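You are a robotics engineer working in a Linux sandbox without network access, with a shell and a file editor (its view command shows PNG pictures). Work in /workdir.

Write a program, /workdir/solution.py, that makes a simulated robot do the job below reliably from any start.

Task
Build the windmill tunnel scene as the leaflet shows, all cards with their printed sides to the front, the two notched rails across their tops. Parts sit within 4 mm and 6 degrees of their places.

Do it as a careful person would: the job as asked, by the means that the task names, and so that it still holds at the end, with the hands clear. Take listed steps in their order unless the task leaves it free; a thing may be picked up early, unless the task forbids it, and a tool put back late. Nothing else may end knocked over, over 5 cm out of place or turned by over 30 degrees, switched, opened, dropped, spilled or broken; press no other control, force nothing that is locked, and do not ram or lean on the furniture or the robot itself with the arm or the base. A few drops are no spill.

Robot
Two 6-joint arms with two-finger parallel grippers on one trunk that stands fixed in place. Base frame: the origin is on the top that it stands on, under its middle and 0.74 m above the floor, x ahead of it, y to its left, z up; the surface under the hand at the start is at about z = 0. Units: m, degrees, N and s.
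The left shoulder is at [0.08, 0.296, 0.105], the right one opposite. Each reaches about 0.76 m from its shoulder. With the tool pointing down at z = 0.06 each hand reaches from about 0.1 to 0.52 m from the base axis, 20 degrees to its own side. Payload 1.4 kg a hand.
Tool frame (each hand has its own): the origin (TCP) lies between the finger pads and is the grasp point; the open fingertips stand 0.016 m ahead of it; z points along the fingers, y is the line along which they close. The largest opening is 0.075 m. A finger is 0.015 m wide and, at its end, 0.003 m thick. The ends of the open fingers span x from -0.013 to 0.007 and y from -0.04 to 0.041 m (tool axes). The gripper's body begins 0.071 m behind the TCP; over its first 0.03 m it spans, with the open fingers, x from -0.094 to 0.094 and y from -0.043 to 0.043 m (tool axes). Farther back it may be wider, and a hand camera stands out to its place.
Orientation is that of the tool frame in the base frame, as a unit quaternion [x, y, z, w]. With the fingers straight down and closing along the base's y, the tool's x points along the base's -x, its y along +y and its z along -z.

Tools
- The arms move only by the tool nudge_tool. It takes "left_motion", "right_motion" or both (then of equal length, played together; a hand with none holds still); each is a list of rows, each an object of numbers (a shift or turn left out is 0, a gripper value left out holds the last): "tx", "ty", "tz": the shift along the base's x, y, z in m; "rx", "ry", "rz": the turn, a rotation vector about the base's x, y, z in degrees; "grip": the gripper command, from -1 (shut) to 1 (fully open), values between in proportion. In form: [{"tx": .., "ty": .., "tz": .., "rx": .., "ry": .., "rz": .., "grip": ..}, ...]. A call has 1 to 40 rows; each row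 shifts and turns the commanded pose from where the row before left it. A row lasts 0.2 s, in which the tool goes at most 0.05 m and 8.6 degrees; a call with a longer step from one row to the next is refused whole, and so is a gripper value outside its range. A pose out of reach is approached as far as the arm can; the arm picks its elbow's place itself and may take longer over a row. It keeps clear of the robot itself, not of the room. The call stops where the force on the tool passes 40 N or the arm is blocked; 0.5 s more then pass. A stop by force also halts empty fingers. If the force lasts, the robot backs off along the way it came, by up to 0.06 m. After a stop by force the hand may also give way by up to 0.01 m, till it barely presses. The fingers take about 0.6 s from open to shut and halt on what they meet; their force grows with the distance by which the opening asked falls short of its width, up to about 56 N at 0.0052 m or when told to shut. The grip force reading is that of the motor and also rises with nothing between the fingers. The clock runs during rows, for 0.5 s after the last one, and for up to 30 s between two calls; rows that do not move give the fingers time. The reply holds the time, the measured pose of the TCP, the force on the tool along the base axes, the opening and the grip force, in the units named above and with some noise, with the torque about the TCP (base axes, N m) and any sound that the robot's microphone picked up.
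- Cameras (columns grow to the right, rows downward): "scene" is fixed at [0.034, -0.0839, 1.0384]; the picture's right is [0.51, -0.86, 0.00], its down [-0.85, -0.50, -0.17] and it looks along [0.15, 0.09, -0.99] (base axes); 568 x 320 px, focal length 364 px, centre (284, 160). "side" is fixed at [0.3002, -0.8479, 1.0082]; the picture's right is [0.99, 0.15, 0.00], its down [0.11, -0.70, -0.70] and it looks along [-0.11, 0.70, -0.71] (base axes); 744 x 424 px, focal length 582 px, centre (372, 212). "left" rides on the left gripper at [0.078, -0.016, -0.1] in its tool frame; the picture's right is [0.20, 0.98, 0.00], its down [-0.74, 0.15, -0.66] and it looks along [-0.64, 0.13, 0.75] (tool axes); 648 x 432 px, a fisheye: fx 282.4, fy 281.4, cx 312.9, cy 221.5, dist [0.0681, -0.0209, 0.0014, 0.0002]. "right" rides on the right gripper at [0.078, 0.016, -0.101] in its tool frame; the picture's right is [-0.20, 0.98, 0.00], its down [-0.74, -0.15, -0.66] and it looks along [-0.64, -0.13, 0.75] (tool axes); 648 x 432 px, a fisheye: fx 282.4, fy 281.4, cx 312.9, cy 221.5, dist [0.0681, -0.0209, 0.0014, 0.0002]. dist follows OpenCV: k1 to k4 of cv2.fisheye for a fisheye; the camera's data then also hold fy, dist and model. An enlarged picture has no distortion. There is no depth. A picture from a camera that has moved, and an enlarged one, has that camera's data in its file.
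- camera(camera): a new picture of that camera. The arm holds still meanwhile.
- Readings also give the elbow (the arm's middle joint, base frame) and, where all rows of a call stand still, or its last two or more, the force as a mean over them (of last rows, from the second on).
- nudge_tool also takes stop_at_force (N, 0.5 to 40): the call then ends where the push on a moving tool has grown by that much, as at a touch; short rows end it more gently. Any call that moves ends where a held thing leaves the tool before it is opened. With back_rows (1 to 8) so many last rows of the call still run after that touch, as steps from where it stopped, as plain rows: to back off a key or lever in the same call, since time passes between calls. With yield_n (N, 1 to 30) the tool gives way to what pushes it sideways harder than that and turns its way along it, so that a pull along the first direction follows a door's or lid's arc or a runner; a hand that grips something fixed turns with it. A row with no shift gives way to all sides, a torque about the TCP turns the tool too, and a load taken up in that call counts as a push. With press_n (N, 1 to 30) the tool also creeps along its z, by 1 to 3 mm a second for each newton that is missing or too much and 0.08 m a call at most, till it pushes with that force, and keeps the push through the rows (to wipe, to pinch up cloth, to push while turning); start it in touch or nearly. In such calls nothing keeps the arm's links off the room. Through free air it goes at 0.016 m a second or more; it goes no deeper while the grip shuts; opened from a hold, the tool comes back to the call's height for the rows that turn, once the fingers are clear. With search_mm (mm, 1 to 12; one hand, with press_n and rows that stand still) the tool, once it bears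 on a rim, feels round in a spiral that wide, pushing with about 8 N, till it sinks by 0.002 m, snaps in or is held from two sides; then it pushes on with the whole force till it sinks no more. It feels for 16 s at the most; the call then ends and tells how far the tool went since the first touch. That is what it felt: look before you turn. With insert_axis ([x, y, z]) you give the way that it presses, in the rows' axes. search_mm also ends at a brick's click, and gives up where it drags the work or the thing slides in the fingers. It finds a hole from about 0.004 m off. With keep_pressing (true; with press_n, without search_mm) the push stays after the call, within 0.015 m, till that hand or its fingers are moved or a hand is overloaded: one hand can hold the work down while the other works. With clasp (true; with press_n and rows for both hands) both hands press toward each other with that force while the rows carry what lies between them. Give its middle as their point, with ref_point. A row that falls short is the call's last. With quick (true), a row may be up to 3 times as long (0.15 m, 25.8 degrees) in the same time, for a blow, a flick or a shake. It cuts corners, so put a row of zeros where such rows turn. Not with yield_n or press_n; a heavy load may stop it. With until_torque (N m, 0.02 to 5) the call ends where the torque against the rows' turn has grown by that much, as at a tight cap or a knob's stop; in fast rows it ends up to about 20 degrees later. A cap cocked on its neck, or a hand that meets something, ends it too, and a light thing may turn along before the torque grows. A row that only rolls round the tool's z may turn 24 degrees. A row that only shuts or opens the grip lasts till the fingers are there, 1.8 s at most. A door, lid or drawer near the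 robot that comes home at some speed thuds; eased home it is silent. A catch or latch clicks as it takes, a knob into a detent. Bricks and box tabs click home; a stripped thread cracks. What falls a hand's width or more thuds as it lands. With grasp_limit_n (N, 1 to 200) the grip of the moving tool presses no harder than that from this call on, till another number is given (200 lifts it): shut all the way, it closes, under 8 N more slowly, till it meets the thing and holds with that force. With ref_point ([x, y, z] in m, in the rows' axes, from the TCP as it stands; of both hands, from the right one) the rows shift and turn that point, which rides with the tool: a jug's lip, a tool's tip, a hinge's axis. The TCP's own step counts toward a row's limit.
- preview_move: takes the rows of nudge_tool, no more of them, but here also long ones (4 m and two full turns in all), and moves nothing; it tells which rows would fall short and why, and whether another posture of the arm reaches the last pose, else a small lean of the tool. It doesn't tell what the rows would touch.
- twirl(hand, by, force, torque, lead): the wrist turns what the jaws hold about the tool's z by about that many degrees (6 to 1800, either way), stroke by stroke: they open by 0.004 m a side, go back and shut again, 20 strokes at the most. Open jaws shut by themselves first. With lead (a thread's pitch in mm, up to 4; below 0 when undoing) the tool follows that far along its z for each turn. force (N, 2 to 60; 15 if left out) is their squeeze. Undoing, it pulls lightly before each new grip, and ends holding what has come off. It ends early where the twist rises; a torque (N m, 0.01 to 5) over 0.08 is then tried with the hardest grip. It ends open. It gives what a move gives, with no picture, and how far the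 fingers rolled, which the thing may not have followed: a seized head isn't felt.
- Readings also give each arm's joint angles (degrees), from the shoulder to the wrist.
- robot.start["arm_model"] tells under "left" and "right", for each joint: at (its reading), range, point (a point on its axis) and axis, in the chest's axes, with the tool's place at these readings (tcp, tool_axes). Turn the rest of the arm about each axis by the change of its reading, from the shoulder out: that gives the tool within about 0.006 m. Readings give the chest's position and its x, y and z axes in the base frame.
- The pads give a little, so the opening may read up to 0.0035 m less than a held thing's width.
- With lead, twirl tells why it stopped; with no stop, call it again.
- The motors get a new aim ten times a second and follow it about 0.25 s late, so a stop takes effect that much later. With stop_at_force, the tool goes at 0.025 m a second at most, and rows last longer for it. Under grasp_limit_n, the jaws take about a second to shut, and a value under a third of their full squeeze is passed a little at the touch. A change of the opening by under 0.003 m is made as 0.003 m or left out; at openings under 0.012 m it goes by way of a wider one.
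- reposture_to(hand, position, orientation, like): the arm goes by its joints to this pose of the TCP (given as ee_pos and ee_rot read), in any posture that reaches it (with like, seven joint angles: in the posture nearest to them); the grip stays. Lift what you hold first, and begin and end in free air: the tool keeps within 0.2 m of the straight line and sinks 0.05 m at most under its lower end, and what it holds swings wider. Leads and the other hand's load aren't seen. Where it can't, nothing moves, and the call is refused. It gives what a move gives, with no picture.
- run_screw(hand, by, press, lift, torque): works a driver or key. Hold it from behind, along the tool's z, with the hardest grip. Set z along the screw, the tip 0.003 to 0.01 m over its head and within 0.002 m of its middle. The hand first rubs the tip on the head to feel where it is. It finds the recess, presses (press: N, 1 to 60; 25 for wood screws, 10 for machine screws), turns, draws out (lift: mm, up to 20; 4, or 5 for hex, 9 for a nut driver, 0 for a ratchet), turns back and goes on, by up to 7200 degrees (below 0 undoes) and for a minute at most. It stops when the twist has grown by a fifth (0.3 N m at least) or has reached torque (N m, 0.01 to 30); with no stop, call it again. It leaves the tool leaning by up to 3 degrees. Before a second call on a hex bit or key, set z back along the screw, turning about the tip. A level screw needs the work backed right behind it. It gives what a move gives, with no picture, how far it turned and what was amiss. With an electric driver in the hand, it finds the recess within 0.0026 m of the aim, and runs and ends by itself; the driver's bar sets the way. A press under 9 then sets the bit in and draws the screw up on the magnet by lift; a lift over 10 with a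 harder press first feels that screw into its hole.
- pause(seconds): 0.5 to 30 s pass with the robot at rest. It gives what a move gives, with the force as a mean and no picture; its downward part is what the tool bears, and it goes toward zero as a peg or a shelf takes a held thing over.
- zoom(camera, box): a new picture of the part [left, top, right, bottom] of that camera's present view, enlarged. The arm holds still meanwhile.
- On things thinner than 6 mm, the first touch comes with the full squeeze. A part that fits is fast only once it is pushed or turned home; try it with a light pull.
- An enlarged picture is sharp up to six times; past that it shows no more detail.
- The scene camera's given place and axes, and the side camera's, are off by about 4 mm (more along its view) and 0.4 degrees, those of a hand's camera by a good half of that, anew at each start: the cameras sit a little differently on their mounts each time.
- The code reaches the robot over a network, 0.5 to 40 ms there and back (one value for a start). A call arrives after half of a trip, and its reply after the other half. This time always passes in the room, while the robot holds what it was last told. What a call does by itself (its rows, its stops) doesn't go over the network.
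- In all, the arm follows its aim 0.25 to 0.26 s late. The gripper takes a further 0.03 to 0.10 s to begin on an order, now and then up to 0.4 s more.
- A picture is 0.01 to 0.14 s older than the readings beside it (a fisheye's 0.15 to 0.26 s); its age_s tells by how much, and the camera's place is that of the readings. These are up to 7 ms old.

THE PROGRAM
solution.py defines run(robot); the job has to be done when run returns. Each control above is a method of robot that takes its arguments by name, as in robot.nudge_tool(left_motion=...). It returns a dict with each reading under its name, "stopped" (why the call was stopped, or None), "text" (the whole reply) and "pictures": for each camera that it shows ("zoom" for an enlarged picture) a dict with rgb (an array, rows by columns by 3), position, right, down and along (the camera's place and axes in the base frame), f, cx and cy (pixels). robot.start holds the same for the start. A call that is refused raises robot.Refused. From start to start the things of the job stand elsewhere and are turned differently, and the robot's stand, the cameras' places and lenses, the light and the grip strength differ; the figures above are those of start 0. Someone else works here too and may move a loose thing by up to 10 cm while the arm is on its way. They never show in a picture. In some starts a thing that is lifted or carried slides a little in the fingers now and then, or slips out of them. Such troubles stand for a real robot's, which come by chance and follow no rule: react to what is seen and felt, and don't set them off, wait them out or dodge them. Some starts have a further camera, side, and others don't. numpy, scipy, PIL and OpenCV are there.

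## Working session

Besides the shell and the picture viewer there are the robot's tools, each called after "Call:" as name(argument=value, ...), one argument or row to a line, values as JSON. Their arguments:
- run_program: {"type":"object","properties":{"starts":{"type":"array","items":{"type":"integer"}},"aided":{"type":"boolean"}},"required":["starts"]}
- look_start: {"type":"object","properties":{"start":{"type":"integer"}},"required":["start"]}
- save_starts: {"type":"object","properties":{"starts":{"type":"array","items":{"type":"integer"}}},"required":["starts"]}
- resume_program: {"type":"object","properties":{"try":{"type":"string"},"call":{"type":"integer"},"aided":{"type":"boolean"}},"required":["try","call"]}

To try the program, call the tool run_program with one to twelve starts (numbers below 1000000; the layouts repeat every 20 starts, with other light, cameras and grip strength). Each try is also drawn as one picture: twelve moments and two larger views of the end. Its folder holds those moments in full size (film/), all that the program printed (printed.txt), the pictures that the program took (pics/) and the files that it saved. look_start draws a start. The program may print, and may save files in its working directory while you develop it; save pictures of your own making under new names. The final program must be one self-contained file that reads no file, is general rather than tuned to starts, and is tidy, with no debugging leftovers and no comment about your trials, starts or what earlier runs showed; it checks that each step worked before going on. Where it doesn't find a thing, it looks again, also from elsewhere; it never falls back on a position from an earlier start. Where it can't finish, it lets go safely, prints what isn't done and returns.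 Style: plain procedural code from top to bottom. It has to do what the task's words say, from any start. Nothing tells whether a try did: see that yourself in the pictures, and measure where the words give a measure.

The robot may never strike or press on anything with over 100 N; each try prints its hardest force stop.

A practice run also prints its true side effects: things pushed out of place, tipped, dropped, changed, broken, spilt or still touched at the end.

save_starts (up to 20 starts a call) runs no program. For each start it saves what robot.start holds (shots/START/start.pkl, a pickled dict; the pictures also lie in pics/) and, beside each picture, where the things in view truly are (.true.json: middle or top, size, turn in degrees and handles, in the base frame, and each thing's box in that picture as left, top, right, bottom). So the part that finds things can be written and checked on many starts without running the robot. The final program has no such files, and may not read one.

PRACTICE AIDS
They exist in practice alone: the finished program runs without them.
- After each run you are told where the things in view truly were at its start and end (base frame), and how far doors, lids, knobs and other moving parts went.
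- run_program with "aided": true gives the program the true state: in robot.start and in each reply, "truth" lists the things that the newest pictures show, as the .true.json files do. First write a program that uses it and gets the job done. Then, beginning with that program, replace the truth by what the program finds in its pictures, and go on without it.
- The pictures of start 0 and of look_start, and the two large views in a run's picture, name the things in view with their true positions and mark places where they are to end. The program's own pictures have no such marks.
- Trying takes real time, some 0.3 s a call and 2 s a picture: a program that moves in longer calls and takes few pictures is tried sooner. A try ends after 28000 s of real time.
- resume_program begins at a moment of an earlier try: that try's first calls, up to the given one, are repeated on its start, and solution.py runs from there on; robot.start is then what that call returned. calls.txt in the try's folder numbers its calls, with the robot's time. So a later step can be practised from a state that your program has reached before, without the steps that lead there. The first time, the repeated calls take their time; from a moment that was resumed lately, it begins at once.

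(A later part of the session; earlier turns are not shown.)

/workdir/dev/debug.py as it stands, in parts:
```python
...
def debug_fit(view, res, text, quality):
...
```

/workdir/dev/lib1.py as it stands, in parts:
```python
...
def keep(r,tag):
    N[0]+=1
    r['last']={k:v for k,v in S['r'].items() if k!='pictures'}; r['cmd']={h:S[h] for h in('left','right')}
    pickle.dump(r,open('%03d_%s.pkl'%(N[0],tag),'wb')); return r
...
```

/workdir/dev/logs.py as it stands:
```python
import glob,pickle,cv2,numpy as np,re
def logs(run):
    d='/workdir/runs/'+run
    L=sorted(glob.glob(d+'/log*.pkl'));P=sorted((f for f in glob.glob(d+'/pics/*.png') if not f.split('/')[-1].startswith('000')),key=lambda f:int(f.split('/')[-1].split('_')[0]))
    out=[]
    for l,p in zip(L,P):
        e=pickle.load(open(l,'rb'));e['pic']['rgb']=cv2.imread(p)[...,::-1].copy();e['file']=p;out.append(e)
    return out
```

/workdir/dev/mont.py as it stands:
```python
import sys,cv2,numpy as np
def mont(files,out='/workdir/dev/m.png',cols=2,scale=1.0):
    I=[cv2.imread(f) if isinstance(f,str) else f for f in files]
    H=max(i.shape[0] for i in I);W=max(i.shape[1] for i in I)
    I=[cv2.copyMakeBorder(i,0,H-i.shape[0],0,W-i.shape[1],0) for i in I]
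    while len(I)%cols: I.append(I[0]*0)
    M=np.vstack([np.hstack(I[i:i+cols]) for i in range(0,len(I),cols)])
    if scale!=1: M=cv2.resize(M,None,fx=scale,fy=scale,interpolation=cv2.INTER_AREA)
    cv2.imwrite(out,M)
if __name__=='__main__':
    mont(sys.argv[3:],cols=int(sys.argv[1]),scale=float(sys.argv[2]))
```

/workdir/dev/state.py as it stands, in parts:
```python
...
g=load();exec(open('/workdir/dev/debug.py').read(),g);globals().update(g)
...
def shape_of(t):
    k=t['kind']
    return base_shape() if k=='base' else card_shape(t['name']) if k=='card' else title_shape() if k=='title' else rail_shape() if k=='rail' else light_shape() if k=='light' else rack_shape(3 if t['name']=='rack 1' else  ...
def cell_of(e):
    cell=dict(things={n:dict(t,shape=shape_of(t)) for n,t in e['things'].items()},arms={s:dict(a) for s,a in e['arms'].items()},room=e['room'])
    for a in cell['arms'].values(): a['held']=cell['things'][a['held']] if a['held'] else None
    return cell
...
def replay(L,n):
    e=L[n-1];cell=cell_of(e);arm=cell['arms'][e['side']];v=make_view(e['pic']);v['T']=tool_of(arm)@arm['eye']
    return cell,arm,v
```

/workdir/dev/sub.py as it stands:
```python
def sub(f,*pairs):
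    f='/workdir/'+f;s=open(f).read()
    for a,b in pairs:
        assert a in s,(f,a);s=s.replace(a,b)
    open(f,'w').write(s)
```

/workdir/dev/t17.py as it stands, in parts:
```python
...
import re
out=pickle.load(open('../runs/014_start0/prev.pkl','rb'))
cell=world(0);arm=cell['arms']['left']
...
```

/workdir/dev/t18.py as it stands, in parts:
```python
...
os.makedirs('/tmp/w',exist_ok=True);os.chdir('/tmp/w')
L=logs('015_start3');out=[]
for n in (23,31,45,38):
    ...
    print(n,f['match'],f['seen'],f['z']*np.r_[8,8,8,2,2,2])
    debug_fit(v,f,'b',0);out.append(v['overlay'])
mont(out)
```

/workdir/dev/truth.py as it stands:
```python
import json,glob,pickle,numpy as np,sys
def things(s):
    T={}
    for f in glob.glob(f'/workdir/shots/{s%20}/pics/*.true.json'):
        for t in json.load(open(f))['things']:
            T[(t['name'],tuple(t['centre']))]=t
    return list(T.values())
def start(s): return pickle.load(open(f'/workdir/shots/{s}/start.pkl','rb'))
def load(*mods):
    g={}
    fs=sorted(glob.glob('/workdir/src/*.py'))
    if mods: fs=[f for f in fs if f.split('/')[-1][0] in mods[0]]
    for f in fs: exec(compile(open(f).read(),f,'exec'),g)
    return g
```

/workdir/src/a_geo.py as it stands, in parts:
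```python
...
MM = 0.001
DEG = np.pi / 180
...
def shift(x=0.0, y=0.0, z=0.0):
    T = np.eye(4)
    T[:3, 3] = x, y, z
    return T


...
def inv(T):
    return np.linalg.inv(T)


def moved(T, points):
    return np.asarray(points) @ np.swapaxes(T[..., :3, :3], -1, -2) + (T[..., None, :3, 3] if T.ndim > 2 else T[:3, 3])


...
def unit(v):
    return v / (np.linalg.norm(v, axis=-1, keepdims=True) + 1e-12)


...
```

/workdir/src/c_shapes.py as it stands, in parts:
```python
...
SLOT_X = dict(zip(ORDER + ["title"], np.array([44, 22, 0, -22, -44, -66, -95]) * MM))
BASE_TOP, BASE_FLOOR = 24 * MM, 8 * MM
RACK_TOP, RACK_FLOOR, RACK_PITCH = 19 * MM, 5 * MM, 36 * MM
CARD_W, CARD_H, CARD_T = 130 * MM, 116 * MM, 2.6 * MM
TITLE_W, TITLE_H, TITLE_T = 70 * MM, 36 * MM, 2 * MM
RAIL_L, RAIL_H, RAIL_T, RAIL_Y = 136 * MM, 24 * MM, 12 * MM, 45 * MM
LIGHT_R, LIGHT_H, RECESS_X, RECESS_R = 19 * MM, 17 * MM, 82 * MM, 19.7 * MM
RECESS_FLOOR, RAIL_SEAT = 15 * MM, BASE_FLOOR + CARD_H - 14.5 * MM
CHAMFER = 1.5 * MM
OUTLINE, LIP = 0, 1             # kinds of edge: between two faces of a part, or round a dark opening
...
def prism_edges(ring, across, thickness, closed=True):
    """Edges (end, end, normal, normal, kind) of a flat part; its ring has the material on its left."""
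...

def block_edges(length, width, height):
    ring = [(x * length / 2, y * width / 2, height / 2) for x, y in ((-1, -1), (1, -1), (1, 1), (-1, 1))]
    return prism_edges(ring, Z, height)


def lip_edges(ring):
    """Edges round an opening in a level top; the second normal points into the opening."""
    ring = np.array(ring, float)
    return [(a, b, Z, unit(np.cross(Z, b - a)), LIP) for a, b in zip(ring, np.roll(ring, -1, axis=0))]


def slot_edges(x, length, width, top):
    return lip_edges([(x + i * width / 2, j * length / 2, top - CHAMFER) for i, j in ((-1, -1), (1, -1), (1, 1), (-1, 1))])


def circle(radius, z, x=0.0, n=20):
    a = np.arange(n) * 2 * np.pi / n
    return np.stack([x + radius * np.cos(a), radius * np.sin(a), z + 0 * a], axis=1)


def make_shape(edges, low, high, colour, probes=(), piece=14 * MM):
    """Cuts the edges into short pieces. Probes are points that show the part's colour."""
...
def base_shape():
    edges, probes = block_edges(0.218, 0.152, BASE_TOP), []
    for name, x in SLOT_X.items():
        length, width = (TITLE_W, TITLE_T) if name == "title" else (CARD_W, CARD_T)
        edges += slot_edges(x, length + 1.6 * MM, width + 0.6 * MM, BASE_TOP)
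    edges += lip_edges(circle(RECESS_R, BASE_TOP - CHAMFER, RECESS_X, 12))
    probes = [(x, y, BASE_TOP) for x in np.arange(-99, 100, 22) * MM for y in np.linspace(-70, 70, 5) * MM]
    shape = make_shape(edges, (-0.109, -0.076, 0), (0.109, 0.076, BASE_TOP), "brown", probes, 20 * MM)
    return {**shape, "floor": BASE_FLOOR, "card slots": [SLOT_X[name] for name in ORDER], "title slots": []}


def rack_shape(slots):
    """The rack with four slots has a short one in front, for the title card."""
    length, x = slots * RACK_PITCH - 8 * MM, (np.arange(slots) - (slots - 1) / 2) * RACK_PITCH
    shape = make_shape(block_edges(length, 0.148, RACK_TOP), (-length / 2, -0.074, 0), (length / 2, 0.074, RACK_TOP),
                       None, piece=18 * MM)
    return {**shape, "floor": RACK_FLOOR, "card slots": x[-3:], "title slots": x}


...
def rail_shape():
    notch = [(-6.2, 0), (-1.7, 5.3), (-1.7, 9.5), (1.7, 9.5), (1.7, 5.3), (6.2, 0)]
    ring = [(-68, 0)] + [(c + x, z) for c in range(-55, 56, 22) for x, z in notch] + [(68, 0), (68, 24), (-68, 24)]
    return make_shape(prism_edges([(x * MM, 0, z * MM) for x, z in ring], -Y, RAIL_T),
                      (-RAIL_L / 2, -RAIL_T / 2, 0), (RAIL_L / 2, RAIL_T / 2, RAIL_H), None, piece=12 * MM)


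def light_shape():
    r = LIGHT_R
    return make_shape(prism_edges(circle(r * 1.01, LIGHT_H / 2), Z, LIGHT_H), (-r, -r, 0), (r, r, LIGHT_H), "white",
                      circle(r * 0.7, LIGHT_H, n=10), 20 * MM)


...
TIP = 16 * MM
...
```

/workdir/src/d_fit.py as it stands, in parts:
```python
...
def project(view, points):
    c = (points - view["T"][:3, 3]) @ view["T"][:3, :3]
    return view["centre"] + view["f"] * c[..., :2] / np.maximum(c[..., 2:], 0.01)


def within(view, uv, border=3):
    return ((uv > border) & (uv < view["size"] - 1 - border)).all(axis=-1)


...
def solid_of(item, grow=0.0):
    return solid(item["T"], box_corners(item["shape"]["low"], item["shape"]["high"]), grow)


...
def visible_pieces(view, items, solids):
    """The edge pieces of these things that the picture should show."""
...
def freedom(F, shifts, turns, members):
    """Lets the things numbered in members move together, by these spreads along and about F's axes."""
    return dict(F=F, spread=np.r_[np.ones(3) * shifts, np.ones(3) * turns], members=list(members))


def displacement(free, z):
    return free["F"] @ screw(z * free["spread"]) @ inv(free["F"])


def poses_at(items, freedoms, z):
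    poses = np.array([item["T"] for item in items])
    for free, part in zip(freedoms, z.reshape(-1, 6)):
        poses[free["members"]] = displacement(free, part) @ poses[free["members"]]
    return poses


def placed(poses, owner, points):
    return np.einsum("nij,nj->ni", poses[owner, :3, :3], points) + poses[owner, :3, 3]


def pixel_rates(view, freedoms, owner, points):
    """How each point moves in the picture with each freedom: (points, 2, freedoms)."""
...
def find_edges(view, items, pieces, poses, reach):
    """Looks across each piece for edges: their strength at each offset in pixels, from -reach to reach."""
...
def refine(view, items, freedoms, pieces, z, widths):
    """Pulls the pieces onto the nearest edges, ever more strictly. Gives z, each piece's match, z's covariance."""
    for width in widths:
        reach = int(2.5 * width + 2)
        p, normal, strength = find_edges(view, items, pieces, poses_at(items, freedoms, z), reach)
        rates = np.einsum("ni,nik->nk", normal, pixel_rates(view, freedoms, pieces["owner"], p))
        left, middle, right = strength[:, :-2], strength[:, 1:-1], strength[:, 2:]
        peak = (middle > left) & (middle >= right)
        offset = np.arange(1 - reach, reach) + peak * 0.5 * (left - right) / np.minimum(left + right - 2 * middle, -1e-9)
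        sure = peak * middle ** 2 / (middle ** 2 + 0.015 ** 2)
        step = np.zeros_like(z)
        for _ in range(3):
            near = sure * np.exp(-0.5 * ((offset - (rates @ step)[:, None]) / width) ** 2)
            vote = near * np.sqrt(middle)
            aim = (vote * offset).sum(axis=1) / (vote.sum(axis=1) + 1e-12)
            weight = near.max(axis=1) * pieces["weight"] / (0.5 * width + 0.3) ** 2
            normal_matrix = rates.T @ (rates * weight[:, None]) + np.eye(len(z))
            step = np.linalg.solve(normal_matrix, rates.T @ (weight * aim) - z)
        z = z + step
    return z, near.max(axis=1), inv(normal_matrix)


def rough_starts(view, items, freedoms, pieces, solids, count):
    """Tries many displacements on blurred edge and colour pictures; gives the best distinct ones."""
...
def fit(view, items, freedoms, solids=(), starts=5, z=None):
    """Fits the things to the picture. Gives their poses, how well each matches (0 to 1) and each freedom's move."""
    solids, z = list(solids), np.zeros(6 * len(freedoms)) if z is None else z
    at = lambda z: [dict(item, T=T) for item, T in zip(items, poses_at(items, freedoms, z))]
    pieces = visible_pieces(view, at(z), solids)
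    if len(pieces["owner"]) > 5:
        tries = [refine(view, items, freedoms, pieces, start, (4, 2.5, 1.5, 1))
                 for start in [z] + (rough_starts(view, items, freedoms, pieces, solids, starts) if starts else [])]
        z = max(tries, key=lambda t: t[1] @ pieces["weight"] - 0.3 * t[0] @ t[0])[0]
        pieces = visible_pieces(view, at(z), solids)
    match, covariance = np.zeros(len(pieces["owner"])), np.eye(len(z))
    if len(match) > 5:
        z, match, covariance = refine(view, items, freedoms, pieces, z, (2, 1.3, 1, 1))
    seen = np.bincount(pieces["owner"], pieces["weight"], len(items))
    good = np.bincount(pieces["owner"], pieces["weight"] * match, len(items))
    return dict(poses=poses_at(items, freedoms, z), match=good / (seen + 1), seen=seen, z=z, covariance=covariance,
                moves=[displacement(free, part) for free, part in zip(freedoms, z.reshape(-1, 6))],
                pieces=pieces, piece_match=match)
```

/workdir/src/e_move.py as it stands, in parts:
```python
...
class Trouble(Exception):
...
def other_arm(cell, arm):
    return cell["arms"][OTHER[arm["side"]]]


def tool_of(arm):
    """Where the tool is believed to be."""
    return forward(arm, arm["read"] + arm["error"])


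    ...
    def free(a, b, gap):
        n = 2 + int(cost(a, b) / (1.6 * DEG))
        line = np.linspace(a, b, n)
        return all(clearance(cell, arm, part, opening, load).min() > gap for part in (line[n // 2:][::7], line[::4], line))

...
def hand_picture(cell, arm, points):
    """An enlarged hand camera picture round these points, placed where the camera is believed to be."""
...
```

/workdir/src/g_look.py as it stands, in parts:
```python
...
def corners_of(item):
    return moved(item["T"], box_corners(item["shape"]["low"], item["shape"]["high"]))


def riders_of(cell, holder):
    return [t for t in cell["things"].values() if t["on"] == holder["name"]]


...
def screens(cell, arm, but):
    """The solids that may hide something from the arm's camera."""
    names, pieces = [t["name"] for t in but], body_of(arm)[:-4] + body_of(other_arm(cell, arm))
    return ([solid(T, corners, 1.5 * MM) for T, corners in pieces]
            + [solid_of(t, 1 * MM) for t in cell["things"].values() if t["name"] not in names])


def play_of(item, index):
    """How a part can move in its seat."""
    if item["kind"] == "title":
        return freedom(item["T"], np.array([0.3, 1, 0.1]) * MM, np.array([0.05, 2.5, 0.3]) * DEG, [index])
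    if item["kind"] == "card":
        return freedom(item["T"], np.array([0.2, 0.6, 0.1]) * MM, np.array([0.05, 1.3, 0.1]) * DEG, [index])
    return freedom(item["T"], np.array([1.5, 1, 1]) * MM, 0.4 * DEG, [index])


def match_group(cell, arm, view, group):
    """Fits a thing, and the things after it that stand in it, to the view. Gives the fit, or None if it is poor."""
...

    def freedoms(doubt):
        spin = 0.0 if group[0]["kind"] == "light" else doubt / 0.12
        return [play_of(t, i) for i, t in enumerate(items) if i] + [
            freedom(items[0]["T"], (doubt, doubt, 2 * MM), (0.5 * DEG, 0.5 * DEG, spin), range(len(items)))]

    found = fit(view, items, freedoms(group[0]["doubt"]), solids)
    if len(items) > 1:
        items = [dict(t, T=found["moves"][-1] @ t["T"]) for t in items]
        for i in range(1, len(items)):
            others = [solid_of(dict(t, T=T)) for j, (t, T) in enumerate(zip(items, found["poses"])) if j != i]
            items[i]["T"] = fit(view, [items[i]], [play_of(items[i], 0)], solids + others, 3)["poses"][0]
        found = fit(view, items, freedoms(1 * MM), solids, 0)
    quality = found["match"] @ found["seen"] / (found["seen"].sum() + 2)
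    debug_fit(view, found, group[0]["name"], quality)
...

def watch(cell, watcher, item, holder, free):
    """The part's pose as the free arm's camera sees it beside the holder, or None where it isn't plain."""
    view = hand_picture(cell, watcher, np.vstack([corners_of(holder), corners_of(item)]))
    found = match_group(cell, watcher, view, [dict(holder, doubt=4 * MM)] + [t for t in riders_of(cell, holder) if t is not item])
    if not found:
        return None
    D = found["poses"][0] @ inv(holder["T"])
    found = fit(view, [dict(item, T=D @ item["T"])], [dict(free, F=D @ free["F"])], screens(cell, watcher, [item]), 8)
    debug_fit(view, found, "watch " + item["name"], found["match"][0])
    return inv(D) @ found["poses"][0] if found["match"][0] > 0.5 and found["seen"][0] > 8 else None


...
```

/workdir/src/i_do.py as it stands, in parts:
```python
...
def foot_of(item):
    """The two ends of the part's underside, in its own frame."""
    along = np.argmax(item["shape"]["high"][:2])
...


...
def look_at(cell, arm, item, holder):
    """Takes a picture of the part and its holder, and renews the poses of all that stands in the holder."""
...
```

View /workdir/dev/m.png

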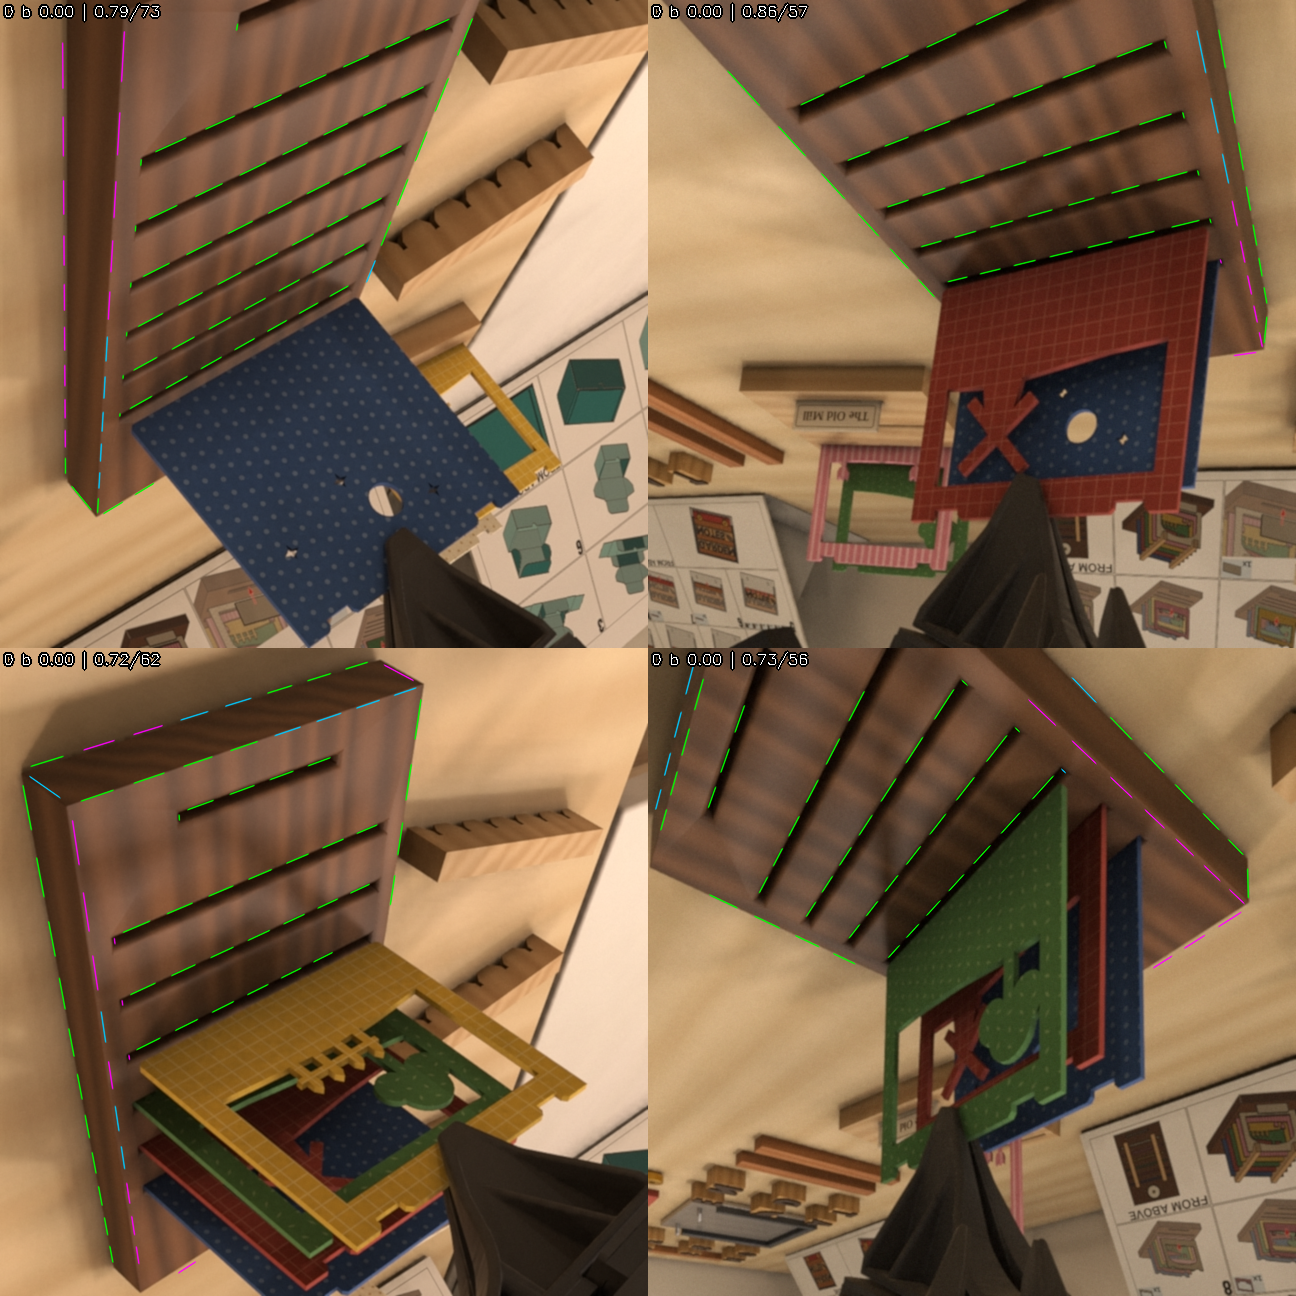

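```bash
cd /workdir/dev && python3 - <<'EOF'
from truth import *
for t in things(3): print(t['name'],{k:v for k,v in t.items() if k not in('name','box','centre')})
EOF
cat > t19.py <<'EOF'
from state import *
import os,sys
os.chdir('/tmp/w');np.set_printoptions(precision=2,suppress=True)
names='front back halfw depth slotl slotw chamfer rec_r rec_x titl tit_x titw'.split()
th=np.array([109,109,76,24,65.8,1.6,1.5,19.7,82,35.8,-95,1.3])
def shape(th):
    fr,bk,hw,dp,sl,sw,ch,rr,rx,tl,tx,tw=th*MM
    g['CHAMFER']=ch
    ring=[(x,y,BASE_TOP-dp/2) for x,y in((-fr,-hw),(bk,-hw),(bk,hw),(-fr,hw))]
    edges=prism_edges(ring,Z,dp)
    for n,x in SLOT_X.items():
        edges+=slot_edges(tx,2*tl,2*tw,BASE_TOP) if n=='title' else slot_edges(x,2*sl,2*sw,BASE_TOP)
    edges+=lip_edges(circle(rr,BASE_TOP-ch,rx,12))
    s=base_shape();s['pieces']=make_shape(edges,(0,0,0),(0,0,0),None,piece=20*MM)['pieces']
    s['pieces'][:,3:6]*=1
    return s
data=[]
for run,ns in (('015_start3',list(range(2,14))+[16,17,18,21,23,25,29,31,32,36,38,39,45,47,58]),('013_start0',range(2,14)),('014_start0',range(2,14))):
    L=logs(run)
    for n in ns:
        cell,arm,v=replay(L,n);base=cell['things']['base'];sol=screens(cell,arm,[base])
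        nxt=L[min(n,len(L)-1)]['things']['base']['T'] if n<14 else base['T']
        if n<14:
            a=cell_of(L[13])['arms'][arm['side']];arm.update(error=a['error'],eye=a['eye']);v['T']=tool_of(arm)@arm['eye'];base['T']=L[13]['things']['base']['T'];sol=screens(cell,arm,[base])
        f=fit(v,[base],[freedom(base['T'],4*MM,1*DEG,[0])],sol,5)
        if f['match'][0]>.6:data.append([v,dict(base,T=f['poses'][0]),sol])
print(len(data))
def pts(th,rows_id,v,T):
    rows=shape(th)['pieces'][rows_id].copy();eye=v['T'][:3,3];R=T[:3,:3]
    ray=unit(eye-moved(T,rows[:,:3]));f1=(rows[:,6:9]@R.T*ray).sum(1);f2=(rows[:,9:12]@R.T*ray).sum(1)
    return moved(T,rows[:,:3]+((rows[:,12]==1)&(f2<-f1))[:,None]*th[6]*MM*(rows[:,6:9]-rows[:,9:12]))
for it,width in enumerate((4,3,2.5,2,1.5,1.5,1.2)):
    H=np.eye(len(th))/3**2;b=np.zeros(len(th));keep=[];sc=[]
    for d in data:
        v,item,sol=d;item['shape']=S=shape(th);P=visible_pieces(v,[item],sol);T=item['T']
        ids=np.array([np.argmin(np.linalg.norm(S['pieces'][:,:3]-m,axis=1)+5*np.linalg.norm(S['pieces'][:,3:6]-h,axis=1)) for m,h in zip(P['middle'],P['half'])])
        reach=int(2.5*width+2);p,nrm,st=find_edges(v,[item],P,T[None],reach)
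        l,m,r=st[:,:-2],st[:,1:-1],st[:,2:];peak=(m>l)&(m>=r)
        off=np.arange(1-reach,reach)+peak*.5*(l-r)/np.minimum(l+r-2*m,-1e-9);near=peak*m**2/(m**2+.015**2)*np.exp(-.5*(off/width)**2)
        vote=near*np.sqrt(m);aim=(vote*off).sum(1)/(vote.sum(1)+1e-12);w=near.max(1)
        fr=freedom(T,4*MM,1*DEG,[0]);A=np.einsum('ni,nik->nk',nrm,pixel_rates(v,[fr],P['owner'],p))
        u0=project(v,pts(th,ids,v,T));B=np.array([((project(v,pts(th+.01*e,ids,v,T))-u0)*nrm).sum(1)/.01 for e in np.eye(len(th))]).T
        Haa=A.T@(A*w[:,None])+np.eye(6);Hab=A.T@(B*w[:,None]);ba=A.T@(w*aim)
        H+=B.T@(B*w[:,None])-Hab.T@np.linalg.solve(Haa,Hab);b+=B.T@(w*aim)-Hab.T@np.linalg.solve(Haa,ba)
        keep.append((Haa,Hab,ba,fr));sc.append(w.mean())
    dt=np.linalg.solve(H,b);th=th+dt
    for d,(Haa,Hab,ba,fr) in zip(data,keep): d[1]['T']=displacement(fr,np.linalg.solve(Haa,ba-Hab@dt))@d[1]['T']
    print(np.mean(sc).round(3),dict(zip(names,th.round(2).tolist())))
print(np.sqrt(np.diag(inv(H))))
EOF
python3 t19.py
```

```text
slotted base {'size': [0.152, 0.218, 0.024], 'yaw': -87.0, 'tilt': 0, 'foot_top_z': [0.0, 0.024]}
cream arch card {'size': [0.13, 0.003, 0.116], 'yaw': -96.0, 'tilt': 2, 'foot_top_z': [0.005, 0.121]}
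pink tulip card {'size': [0.13, 0.003, 0.116], 'yaw': -100.0, 'tilt': 2, 'foot_top_z': [0.005, 0.121]}
yellow fence card {'size': [0.13, 0.003, 0.116], 'yaw': -96.0, 'tilt': 2, 'foot_top_z': [0.005, 0.121]}
green tree card {'size': [0.13, 0.003, 0.116], 'yaw': -100.0, 'tilt': 2, 'foot_top_z': [0.005, 0.121]}
red windmill card {'size': [0.13, 0.003, 0.116], 'yaw': -100.0, 'tilt': 2, 'foot_top_z': [0.005, 0.121]}
blue sky card {'size': [0.13, 0.003, 0.116], 'yaw': -96.0, 'tilt': 2, 'foot_top_z': [0.005, 0.121]}
white title card {'size': [0.07, 0.002, 0.036], 'yaw': -100.0, 'tilt': 0, 'foot_top_z': [0.005, 0.041]}
battery tea light {'size': [0.038, 0.038, 0.035], 'yaw': -104.0, 'tilt': 0, 'foot_top_z': [0.0, 0.035]}
notched top rail {'size': [0.012, 0.136, 0.024], 'yaw': -8.0, 'tilt': 0, 'foot_top_z': [0.0, 0.024]}
notched top rail {'size': [0.012, 0.136, 0.024], 'yaw': 9.0, 'tilt': 0, 'foot_top_z': [0.0, 0.024]}
spacing stick {'size': [0.16, 0.021, 0.013], 'yaw': 0.0, 'tilt': 0, 'foot_top_z': [0.0, 0.013]}
card rack {'size': [0.148, 0.1, 0.019], 'yaw': -96.0, 'tilt': 0, 'foot_top_z': [0.0, 0.019]}
spacing stick {'size': [0.16, 0.021, 0.013], 'yaw': 0.0, 'tilt': 0, 'foot_top_z': [0.0, 0.013]}
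letter d block {'size': [0.026, 0.034, 0.023], 'yaw': -90.0, 'tilt': 0, 'foot_top_z': [0.0, 0.023]}
letter t block {'size': [0.023, 0.034, 0.023], 'yaw': -90.0, 'tilt': 0, 'foot_top_z': [0.0, 0.023]}Traceback (most recent call last):
  File "/workdir/dev/t19.py", line 21, in <module>
    cell,arm,v=replay(L,n);base=cell['things']['base'];sol=screens(cell,arm,[base])
               ~~~~~~^^^^^
  File "/workdir/dev/state.py", line 25, in replay
    e=L[n-1];cell=cell_of(e);arm=cell['arms'][e['side']];v=make_view(e['pic']);v['T']=tool_of(arm)@arm['eye']
      ~^^^^^
IndexError: list index out of range
```

```bash
cd /workdir && for r in runs/01*; do echo $r $(ls $r/log*.pkl 2>/dev/null| wc -l) $(ls $r/pics | wc -l); done; du -sh runs; df -h /workdir | tail -1
```

```text
runs/010_start0 24 56
runs/011_start0 61 130
runs/012_start0 8 24
runs/013_start0 55 118
runs/013_start3 45 98
runs/014_start0 0 8
runs/015_start0 15 38
runs/015_start3 85 178
402M	runs
/dev/vda        252G  1.9G   80G   3% /
```

```bash
cd /workdir/dev && sed -i "s/('014_start0',range(2,14))/('015_start0',range(2,14)),('013_start3',range(2,14))/" t19.py && python3 t19.py
```

```text
63
0.957 {'front': 109.12, 'back': 109.04, 'halfw': 75.88, 'depth': 22.08, 'slotl': 65.56, 'slotw': 1.4, 'chamfer': 1.15, 'rec_r': 20.5, 'rec_x': 80.98, 'titl': 35.47, 'tit_x': -95.12, 'titw': 1.37}
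0.972 {'front': 109.1, 'back': 109.02, 'halfw': 75.88, 'depth': 21.85, 'slotl': 65.52, 'slotw': 1.4, 'chamfer': 1.06, 'rec_r': 20.62, 'rec_x': 80.86, 'titl': 35.44, 'tit_x': -95.11, 'titw': 1.39}
0.97 {'front': 109.07, 'back': 109.01, 'halfw': 75.9, 'depth': 21.84, 'slotl': 65.53, 'slotw': 1.41, 'chamfer': 1.04, 'rec_r': 20.63, 'rec_x': 80.84, 'titl': 35.46, 'tit_x': -95.1, 'titw': 1.39}
0.964 {'front': 109.04, 'back': 108.99, 'halfw': 75.91, 'depth': 21.85, 'slotl': 65.54, 'slotw': 1.41, 'chamfer': 1.03, 'rec_r': 20.62, 'rec_x': 80.82, 'titl': 35.48, 'tit_x': -95.09, 'titw': 1.39}
0.952 {'front': 109.02, 'back': 108.98, 'halfw': 75.91, 'depth': 21.85, 'slotl': 65.54, 'slotw': 1.4, 'chamfer': 1.03, 'rec_r': 20.57, 'rec_x': 80.78, 'titl': 35.49, 'tit_x': -95.08, 'titw': 1.39}
0.954 {'front': 109.01, 'back': 108.97, 'halfw': 75.91, 'depth': 21.85, 'slotl': 65.54, 'slotw': 1.4, 'chamfer': 1.03, 'rec_r': 20.55, 'rec_x': 80.76, 'titl': 35.49, 'tit_x': -95.08, 'titw': 1.39}
0.941 {'front': 109.0, 'back': 108.96, 'halfw': 75.92, 'depth': 21.82, 'slotl': 65.54, 'slotw': 1.4, 'chamfer': 1.03, 'rec_r': 20.51, 'rec_x': 80.72, 'titl': 35.49, 'tit_x': -95.07, 'titw': 1.39}
[0.04 0.06 0.04 0.05 0.05 0.02 0.05 0.05 0.07 0.08 0.04 0.03]
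```

```bash
cd /workdir/dev && cat > t20.py <<'EOF'
from state import *
import os,sys
os.chdir('/tmp/w');np.set_printoptions(precision=2,suppress=True)
g['debug_fit']=lambda *a:None
g['CHAMFER']=1*MM
P0=dict(depth=22,card_up=0,card_w=65,card_t=2.6,nm=8.5,nw=6.5,nc=2,nd=5,rack_h=19,rack_w=74,rack_l=8,rackcard=0,rail_l=68,rail_t=12,rail_h=24,vm=6.2,vh=5.3,vw=1.7,vd=9.5,light_r=19.2,light_h=17,rec_r=20.5,rec_x=81,title_w=35,title_h=36,title_t=2,title_up=0)
names=list(P0);th=np.array(list(P0.values()),float)
def shape(th,t):
    p=dict(zip(names,th*MM));k=t['kind'];s=dict(shape_of(t))
    if k=='base':
        ring=[(x,y,BASE_TOP-p['depth']/2) for x,y in((-.109,-.076),(.109,-.076),(.109,.076),(-.109,.076))]
        e=prism_edges(ring,Z,p['depth'])
        for n,x in SLOT_X.items(): e+=slot_edges(x,.071 if n=='title' else .131,2.8*MM,BASE_TOP)
        e+=lip_edges(circle(p['rec_r'],BASE_TOP-1*MM,p['rec_x'],12));pc=.02
    elif k=='rack':
        n=3 if t['name']=='rack 1' else 4;l=(n*.036-p['rack_l'])/2;w=p['rack_w']
        e=prism_edges([(x,y,RACK_TOP-p['rack_h']/2) for x,y in((-l,-w),(l,-w),(l,w),(-l,w))],Z,p['rack_h']);pc=.018
    elif k=='card':
        w=p['card_w'];h=CARD_H+(p['card_up'] if t['on']=='base' else p['rackcard'])
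        notch=[(p['nm'],0),(p['nw'],p['nc']),(p['nw'],p['nd']),(-p['nw'],p['nd']),(-p['nw'],p['nc']),(-p['nm'],0)]
        ring=[(-w,0),(w,0),(w,h)]+[(c+y,h-d) for c in (RAIL_Y,-RAIL_Y) for y,d in notch]+[(-w,h)]
        e=prism_edges([(0,y,z) for y,z in ring],X,p['card_t']);pc=.014
    elif k=='title':
        w=p['title_w'];h=p['title_h']+(p['title_up'] if t['on']=='base' else 0);e=prism_edges([(0,-w,0),(0,w,0),(0,w,h),(0,-w,h)],X,p['title_t']);pc=.0083
    elif k=='rail':
        notch=[(-p['vm'],0),(-p['vw'],p['vh']),(-p['vw'],p['vd']),(p['vw'],p['vd']),(p['vw'],p['vh']),(p['vm'],0)];l=p['rail_l'];h=p['rail_h']
        ring=[(-l,0)]+[(c*MM+x,z) for c in range(-55,56,22) for x,z in notch]+[(l,0),(l,h),(-l,h)]
        e=prism_edges([(x,0,z) for x,z in ring],-Y,p['rail_t']);pc=.0121
    else:
        e=prism_edges(circle(p['light_r'],p['light_h']/2),Z,p['light_h']);pc=.02
    s['pieces']=make_shape(e,(0,0,0),(0,0,0),None,piece=pc)['pieces'];return s
def frees(items):
    T=items[0]['T']
    return [play_of(t,i) for i,t in enumerate(items) if i]+[freedom(T,3*MM,.7*DEG,range(len(items)))]
data=[]
for run in ('015_start3','013_start0','011_start0'):
    L=logs(run)
    for n in range(14,len(L)):
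        if L[n-1]['tag']!='hand':continue
        cell,arm,v=replay(L,n)
        for h in cell['things'].values():
            if h['on'] or any(a['held'] is h for a in cell['arms'].values()):continue
            if not within(v,project(v,h['T'][:3,3]),60):continue
            grp=[h]+riders_of(cell,h)
            for t in grp:t['shape']=shape(th,t)
            f=match_group(cell,arm,v,grp)
            if f and f['match']@f['seen']/f['seen'].sum()>.6 and f['seen'].sum()>20:
                D=f['poses'][0]@inv(h['T'])
                data.append([v,[dict(t,T=T) for t,T in zip(grp,f['poses'])],screens(cell,arm,grp)])
                for t,t0 in zip(data[-1][1][1:],grp[1:]):
                    loc=inv(f['poses'][0])@t['T']
                    if t['kind'] in('card','title'):
                        loc[2,3]=h['shape']['floor'];t['T']=f['poses'][0]@loc
print(len(data),[sum(d[1][0]['kind']==k for d in data) for k in('base','rack','rail','light')])
for it,width in enumerate((3,2.5,2,1.5,1.5,1.2,1.2)):
    H=np.eye(len(th))/2**2;b=np.zeros(len(th));keep=[];sc=[];cache={}
    def rows_of(j,t):
        key=(j,t['kind'],t['name'] if t['kind']=='rack' else '',t['on']=='base')
        if key not in cache:cache[key]=shape(th+(.01*np.eye(len(th))[j] if j>=0 else 0),t)['pieces']
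        return cache[key]
    for d in data:
        v,items,sol=d
        for t in items:t['shape']['pieces']=rows_of(-1,t)
        P=visible_pieces(v,items,sol);Ts=np.array([t['T'] for t in items])
        if len(P['owner'])<8: keep.append(None);continue
        ids=[np.argmin(np.linalg.norm(items[o]['shape']['pieces'][:,:3]-m,axis=1)+5*np.linalg.norm(items[o]['shape']['pieces'][:,3:6]-h,axis=1)) for o,m,h in zip(P['owner'],P['middle'],P['half'])]
        reach=int(2.5*width+2);p,nrm,st=find_edges(v,items,P,Ts,reach)
        l,m,r=st[:,:-2],st[:,1:-1],st[:,2:];peak=(m>l)&(m>=r)
        off=np.arange(1-reach,reach)+peak*.5*(l-r)/np.minimum(l+r-2*m,-1e-9);near=peak*m**2/(m**2+.015**2)*np.exp(-.5*(off/width)**2)
        vote=near*np.sqrt(m);aim=(vote*off).sum(1)/(vote.sum(1)+1e-12);w=near.max(1)*P['weight']
        fr=frees(items);A=np.einsum('ni,nik->nk',nrm,pixel_rates(v,fr,P['owner'],p))
        def U(j):
            R=[rows_of(j,t) for t in items];R=[r if len(r)==len(t['shape']['pieces']) else t['shape']['pieces'] for r,t in zip(R,items)]
            return project(v,placed(Ts,P['owner'],np.array([R[o][i,:3] for o,i in zip(P['owner'],ids)])))
        u0=U(-1);B=np.array([((U(j)-u0)*nrm).sum(1)/.01 for j in range(len(th))]).T
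        Haa=A.T@(A*w[:,None])+np.eye(A.shape[1]);Hab=A.T@(B*w[:,None]);ba=A.T@(w*aim)
        H+=B.T@(B*w[:,None])-Hab.T@np.linalg.solve(Haa,Hab);b+=B.T@(w*aim)-Hab.T@np.linalg.solve(Haa,ba)
        keep.append((Haa,Hab,ba,fr));sc.append(near.max(1).mean())
    dt=np.linalg.solve(H,b);th=th+dt
    for d,k in zip(data,keep):
        if k:
            Haa,Hab,ba,fr=k
            for t,T in zip(d[1],poses_at(d[1],fr,np.linalg.solve(Haa,ba-Hab@dt))):t['T']=T
    if it in(0,3,6):print(np.mean(sc).round(3),dict(zip(names,th.round(2).tolist())))
print(dict(zip(names,np.sqrt(np.diag(inv(H))).round(2).tolist())))
for k in('light','rail'):
    print(k,np.array([(inv(d[1][0]['T'])@t['T'])[:3,3]/MM for d in data for t in d[1][1:] if t['kind']==k]).mean(0))
EOF
time python3 t20.py
```

```text
bash:  3346 Killed                     python3 t20.py

real	1m3.600s
user	1m9.905s
sys	0m10.506s
```

```bash
cd /workdir/dev && free -m | head -2 && python3 - <<'EOF'
s=open('t20.py').read()
s=s.replace("                        loc[2,3]=h['shape']['floor'];t['T']=f['poses'][0]@loc\n","                        loc[2,3]=h['shape']['floor'];t['T']=f['poses'][0]@loc\n        v['maps'].clear()\n")
s=s.replace("        l,m,r=st[:,:-2]","        v['maps'].clear()\n        l,m,r=st[:,:-2]")
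open('t20.py','w').write(s)
EOF
time python3 t20.py
```

```text
               total        used        free      shared  buff/cache   available
Mem:            3984         216        3871          13          42        3768
213 [111, 81, 18, 3]
0.924 {'depth': 21.6, 'card_up': 0.19, 'card_w': 65.06, 'card_t': 2.62, 'nm': 8.33, 'nw': 6.46, 'nc': 2.19, 'nd': 4.99, 'rack_h': 18.53, 'rack_w': 74.0, 'rack_l': 8.02, 'rackcard': 0.38, 'rail_l': 67.92, 'rail_t': 12.05, 'rail_h': 23.98, 'vm': 5.83, 'vh': 5.51, 'vw': 1.33, 'vd': 9.27, 'light_r': 19.41, 'light_h': 16.75, 'rec_r': 20.88, 'rec_x': 81.21, 'title_w': 34.81, 'title_h': 36.42, 'title_t': 2.3, 'title_up': 0.51}
0.874 {'depth': 21.66, 'card_up': 0.23, 'card_w': 65.09, 'card_t': 2.73, 'nm': 8.32, 'nw': 6.49, 'nc': 2.15, 'nd': 4.99, 'rack_h': 18.72, 'rack_w': 74.14, 'rack_l': 7.82, 'rackcard': 0.72, 'rail_l': 67.85, 'rail_t': 12.12, 'rail_h': 23.96, 'vm': 5.65, 'vh': 6.14, 'vw': 1.3, 'vd': 9.57, 'light_r': 19.42, 'light_h': 16.34, 'rec_r': 21.03, 'rec_x': 81.35, 'title_w': 34.87, 'title_h': 36.72, 'title_t': 2.48, 'title_up': 0.89}
0.859 {'depth': 21.72, 'card_up': 0.2, 'card_w': 65.09, 'card_t': 2.74, 'nm': 8.34, 'nw': 6.51, 'nc': 2.12, 'nd': 5.0, 'rack_h': 18.95, 'rack_w': 74.17, 'rack_l': 7.78, 'rackcard': 0.77, 'rail_l': 67.83, 'rail_t': 12.14, 'rail_h': 23.95, 'vm': 5.56, 'vh': 6.57, 'vw': 1.33, 'vd': 9.64, 'light_r': 19.35, 'light_h': 16.11, 'rec_r': 21.07, 'rec_x': 81.27, 'title_w': 34.95, 'title_h': 36.56, 'title_t': 2.48, 'title_up': 0.94}
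{'depth': 0.05, 'card_up': 0.05, 'card_w': 0.01, 'card_t': 0.01, 'nm': 0.02, 'nw': 0.01, 'nc': 0.03, 'nd': 0.03, 'rack_h': 0.1, 'rack_w': 0.06, 'rack_l': 0.11, 'rackcard': 0.12, 'rail_l': 0.07, 'rail_t': 0.04, 'rail_h': 0.08, 'vm': 0.14, 'vh': 0.17, 'vw': 0.04, 'vd': 0.11, 'light_r': 0.04, 'light_h': 0.19, 'rec_r': 0.07, 'rec_x': 0.11, 'title_w': 0.07, 'title_h': 0.17, 'title_t': 0.04, 'title_up': 0.52}
light [81.79 -0.21 16.29]
rail [-10.84 -11.75 110.14]
real	3m0.516s
user	4m3.256s
sys	0m3.810s
```

```bash
cd /workdir/dev && cat > /tmp/p2.py <<'EOF'
from sub import sub
sub('src/c_shapes.py',
("[(-6.2, 0), (-1.7, 5.3), (-1.7, 9.5), (1.7, 9.5), (1.7, 5.3), (6.2, 0)]","[(-5.8, 0), (-1.4, 5.8), (-1.4, 9.5), (1.4, 9.5), (1.4, 5.8), (5.8, 0)]"),
("CHAMFER = 1.5 * MM","CHAMFER, SLOT_W = 1 * MM, 2.8 * MM"),
("19 * MM, 17 * MM, 82 * MM, 19.7 * MM","19 * MM, 17 * MM, 82 * MM, 20.7 * MM"),
("RECESS_FLOOR, RAIL_SEAT = 15 * MM,","RECESS_FLOOR, RAIL_SEAT = 15.5 * MM,"),
("""def block_edges(length, width, height):
    ring = [(x * length / 2, y * width / 2, height / 2) for x, y in ((-1, -1), (1, -1), (1, 1), (-1, 1))]
    return prism_edges(ring, Z, height)""","""def block_edges(length, width, bottom, top):
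    ring = [(x * length / 2, y * width / 2, (bottom + top) / 2) for x, y in ((-1, -1), (1, -1), (1, 1), (-1, 1))]
    return prism_edges(ring, Z, top - bottom)"""),
("block_edges(0.218, 0.152, BASE_TOP)","block_edges(0.218, 0.152, 2 * MM, BASE_TOP)"),
("block_edges(length, 0.148, RACK_TOP)","block_edges(length, 0.148, 0, RACK_TOP)"),
("""        length, width = (TITLE_W, TITLE_T) if name == "title" else (CARD_W, CARD_T)
        edges += slot_edges(x, length + 1.6 * MM, width + 0.6 * MM, BASE_TOP)
""","""        edges += slot_edges(x, (TITLE_W if name == "title" else CARD_W) + 1 * MM, SLOT_W, BASE_TOP)
"""),
("70 * MM, 36 * MM, 2 * MM","70 * MM, 36 * MM, 2.3 * MM"),
("r * 1.01","r * 1.02"))
sub('src/g_look.py',
('''def play_of(item, index):
    """How a part can move in its seat."""
    if item["kind"] == "title":
        return freedom(item["T"], np.array([0.3, 1, 0.1]) * MM, np.array([0.05, 2.5, 0.3]) * DEG, [index])
    if item["kind"] == "card":
        return freedom(item["T"], np.array([0.2, 0.6, 0.1]) * MM, np.array([0.05, 1.3, 0.1]) * DEG, [index])
    return freedom(item["T"], np.array([1.5, 1, 1]) * MM, 0.4 * DEG, [index])
''','''# How a part can move in its seat: shifts in mm and turns in degrees, along and about its own axes.
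PLAY = dict(card=(0.2, 0.6, 0.1, 0.05, 1.3, 0.1), title=(0.3, 1, 0.1, 0.05, 2.5, 0.3),
            rail=(1.5, 1, 1, 0.4, 0.4, 0.4), light=(1.5, 1.5, 1, 0.4, 0.4, 0))


def play_of(item, index):
    pivot, spread = item.get("play") or (np.eye(4), PLAY[item["kind"]])
    return freedom(item["T"] @ pivot, np.array(spread[:3]) * MM, np.array(spread[3:]) * DEG, [index])
'''),
('''    def freedoms(doubt):
        spin = 0.0 if group[0]["kind"] == "light" else doubt / 0.12
        return [play_of(t, i) for i, t in enumerate(items) if i] + [
            freedom(items[0]["T"], (doubt, doubt, 2 * MM), (0.5 * DEG, 0.5 * DEG, spin), range(len(items)))]

    found = fit(view, items, freedoms(group[0]["doubt"]), solids)
    if len(items) > 1:
        items = [dict(t, T=found["moves"][-1] @ t["T"]) for t in items]
        for i in range(1, len(items)):
            others = [solid_of(dict(t, T=T)) for j, (t, T) in enumerate(zip(items, found["poses"])) if j != i]
            items[i]["T"] = fit(view, [items[i]], [play_of(items[i], 0)], solids + others, 3)["poses"][0]
        found = fit(view, items, freedoms(1 * MM), solids, 0)
''','''    doubt = group[0]["doubt"]
    spin = 0.0 if group[0]["kind"] == "light" else doubt / 0.12
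    freedoms = [play_of(t, i) for i, t in enumerate(items) if i] + [
        freedom(items[0]["T"], (doubt, doubt, 2 * MM), (0.5 * DEG, 0.5 * DEG, spin), range(len(items)))]
    found = fit(view, items, freedoms, solids)
    if len(items) > 1:
        z = found["z"].reshape(-1, 6)
        for i in range(1, len(items)):
            others = [solid_of(dict(t, T=T)) for j, (t, T) in enumerate(zip(items, found["poses"])) if j != i]
            alone = dict(items[i], T=found["moves"][-1] @ items[i]["T"])
            z[i - 1] = fit(view, [alone], [play_of(alone, 0)], solids + others, 6 if "play" in alone else 3, z[i - 1])["z"]
        found = fit(view, items, freedoms, solids, 0, z.ravel())
'''),
('''def watch(cell, watcher, item, holder, free):
    """The part's pose as the free arm's camera sees it beside the holder, or None where it isn't plain."""
    view = hand_picture(cell, watcher, np.vstack([corners_of(holder), corners_of(item)]))
    found = match_group(cell, watcher, view, [dict(holder, doubt=4 * MM)] + [t for t in riders_of(cell, holder) if t is not item])
    if not found:
        return None
    D = found["poses"][0] @ inv(holder["T"])
    found = fit(view, [dict(item, T=D @ item["T"])], [dict(free, F=D @ free["F"])], screens(cell, watcher, [item]), 8)
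    debug_fit(view, found, "watch " + item["name"], found["match"][0])
    return inv(D) @ found["poses"][0] if found["match"][0] > 0.5 and found["seen"][0] > 8 else None
''','''def watch(cell, watcher, item, holder, play):
    """The part's pose as the free arm's camera sees it beside the holder, or None where it isn't plain."""
    view = hand_picture(cell, watcher, np.vstack([corners_of(holder), corners_of(item)]))
    riders = [t for t in riders_of(cell, holder) if t is not item]
    found = match_group(cell, watcher, view, [dict(holder, doubt=4 * MM)] + riders + [dict(item, play=play)])
    if not found or found["match"][-1] < 0.5 or found["seen"][-1] < 8:
        return None
    return holder["T"] @ inv(found["poses"][0]) @ found["poses"][-1]
'''))
sub('src/d_fit.py',("""        tries = [refine(view, items, freedoms, pieces, start, (4, 2.5, 1.5, 1))
                 for start in [z] + (rough_starts(view, items, freedoms, pieces, solids, starts) if starts else [])]
""","""        tries = [refine(view, items, freedoms, pieces, start, (4, 2.5, 1.5, 1) if starts else (2.5, 1.5))
                 for start in [z] + (rough_starts(view, items, freedoms, pieces, solids, starts) if starts else [])]
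"""))
EOF
PYTHONPATH=. python3 /tmp/p2.py && cat > t21.py <<'EOF'
from state import *
import os,sys,time
os.chdir('/tmp/w')
L=logs(sys.argv[1]);out=[]
for n in map(int,sys.argv[2:]):
    cell,w,v=replay(L,n);arm=other_arm(cell,w);item=arm['held']
    # own picture first
    c0,a0,v0=replay(L,n-1);g['hand_picture']=lambda *a:v0;g['debug_fit']=lambda *a:None
    look_at(c0,a0,a0['held'],c0['things']['base']);cell=c0;arm=a0;w=other_arm(cell,arm);item=arm['held']
    g['debug_fit']=debug_fit
    g['hand_picture']=lambda *a:v
    t=time.time()
    T=watch(cell,w,item,cell['things']['base'],(inv(arm['in_hand'])@shift(z=TIP/2),(4,.5,4,.25,2.5,.25)))
    print(n,item['name'],None if T is None else ((moved(inv(item["T"]) @ T, foot_of(item)) - foot_of(item)) / MM).round(1).tolist(),'%.1fs'%(time.time()-t))
    out.append(v['overlay'])
mont(out,cols=3,scale=.7)
EOF
python3 t21.py 015_start3 23 31 38 45 58 65 73 81
```

```text
23 blue [[0.5, -0.1, 0.3], [0.7, -0.1, -0.0]] 0.4s
31 red [[-0.3, 1.2, -0.8], [-1.0, 1.2, 0.8]] 0.5s
38 green [[-0.7, 2.0, 0.3], [-1.1, 1.9, 2.1]] 0.6s
45 yellow [[0.1, -0.5, 1.2], [-0.5, -0.5, -0.2]] 0.7s
58 cream [[0.3, -1.2, 1.4], [0.4, -1.2, 1.0]] 0.9s
65 rail 1 [[3.6, 0.1, -0.8], [3.6, 0.1, -1.7]] 1.0s
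  slid 0.43 -> 0.62
73 rail 2 [[0.7, 0.0, -2.4], [0.6, -0.3, -0.0]] 1.1s
81 title [[0.0, 1.3, -5.0], [-0.1, 1.3, -3.7]] 1.0s
```

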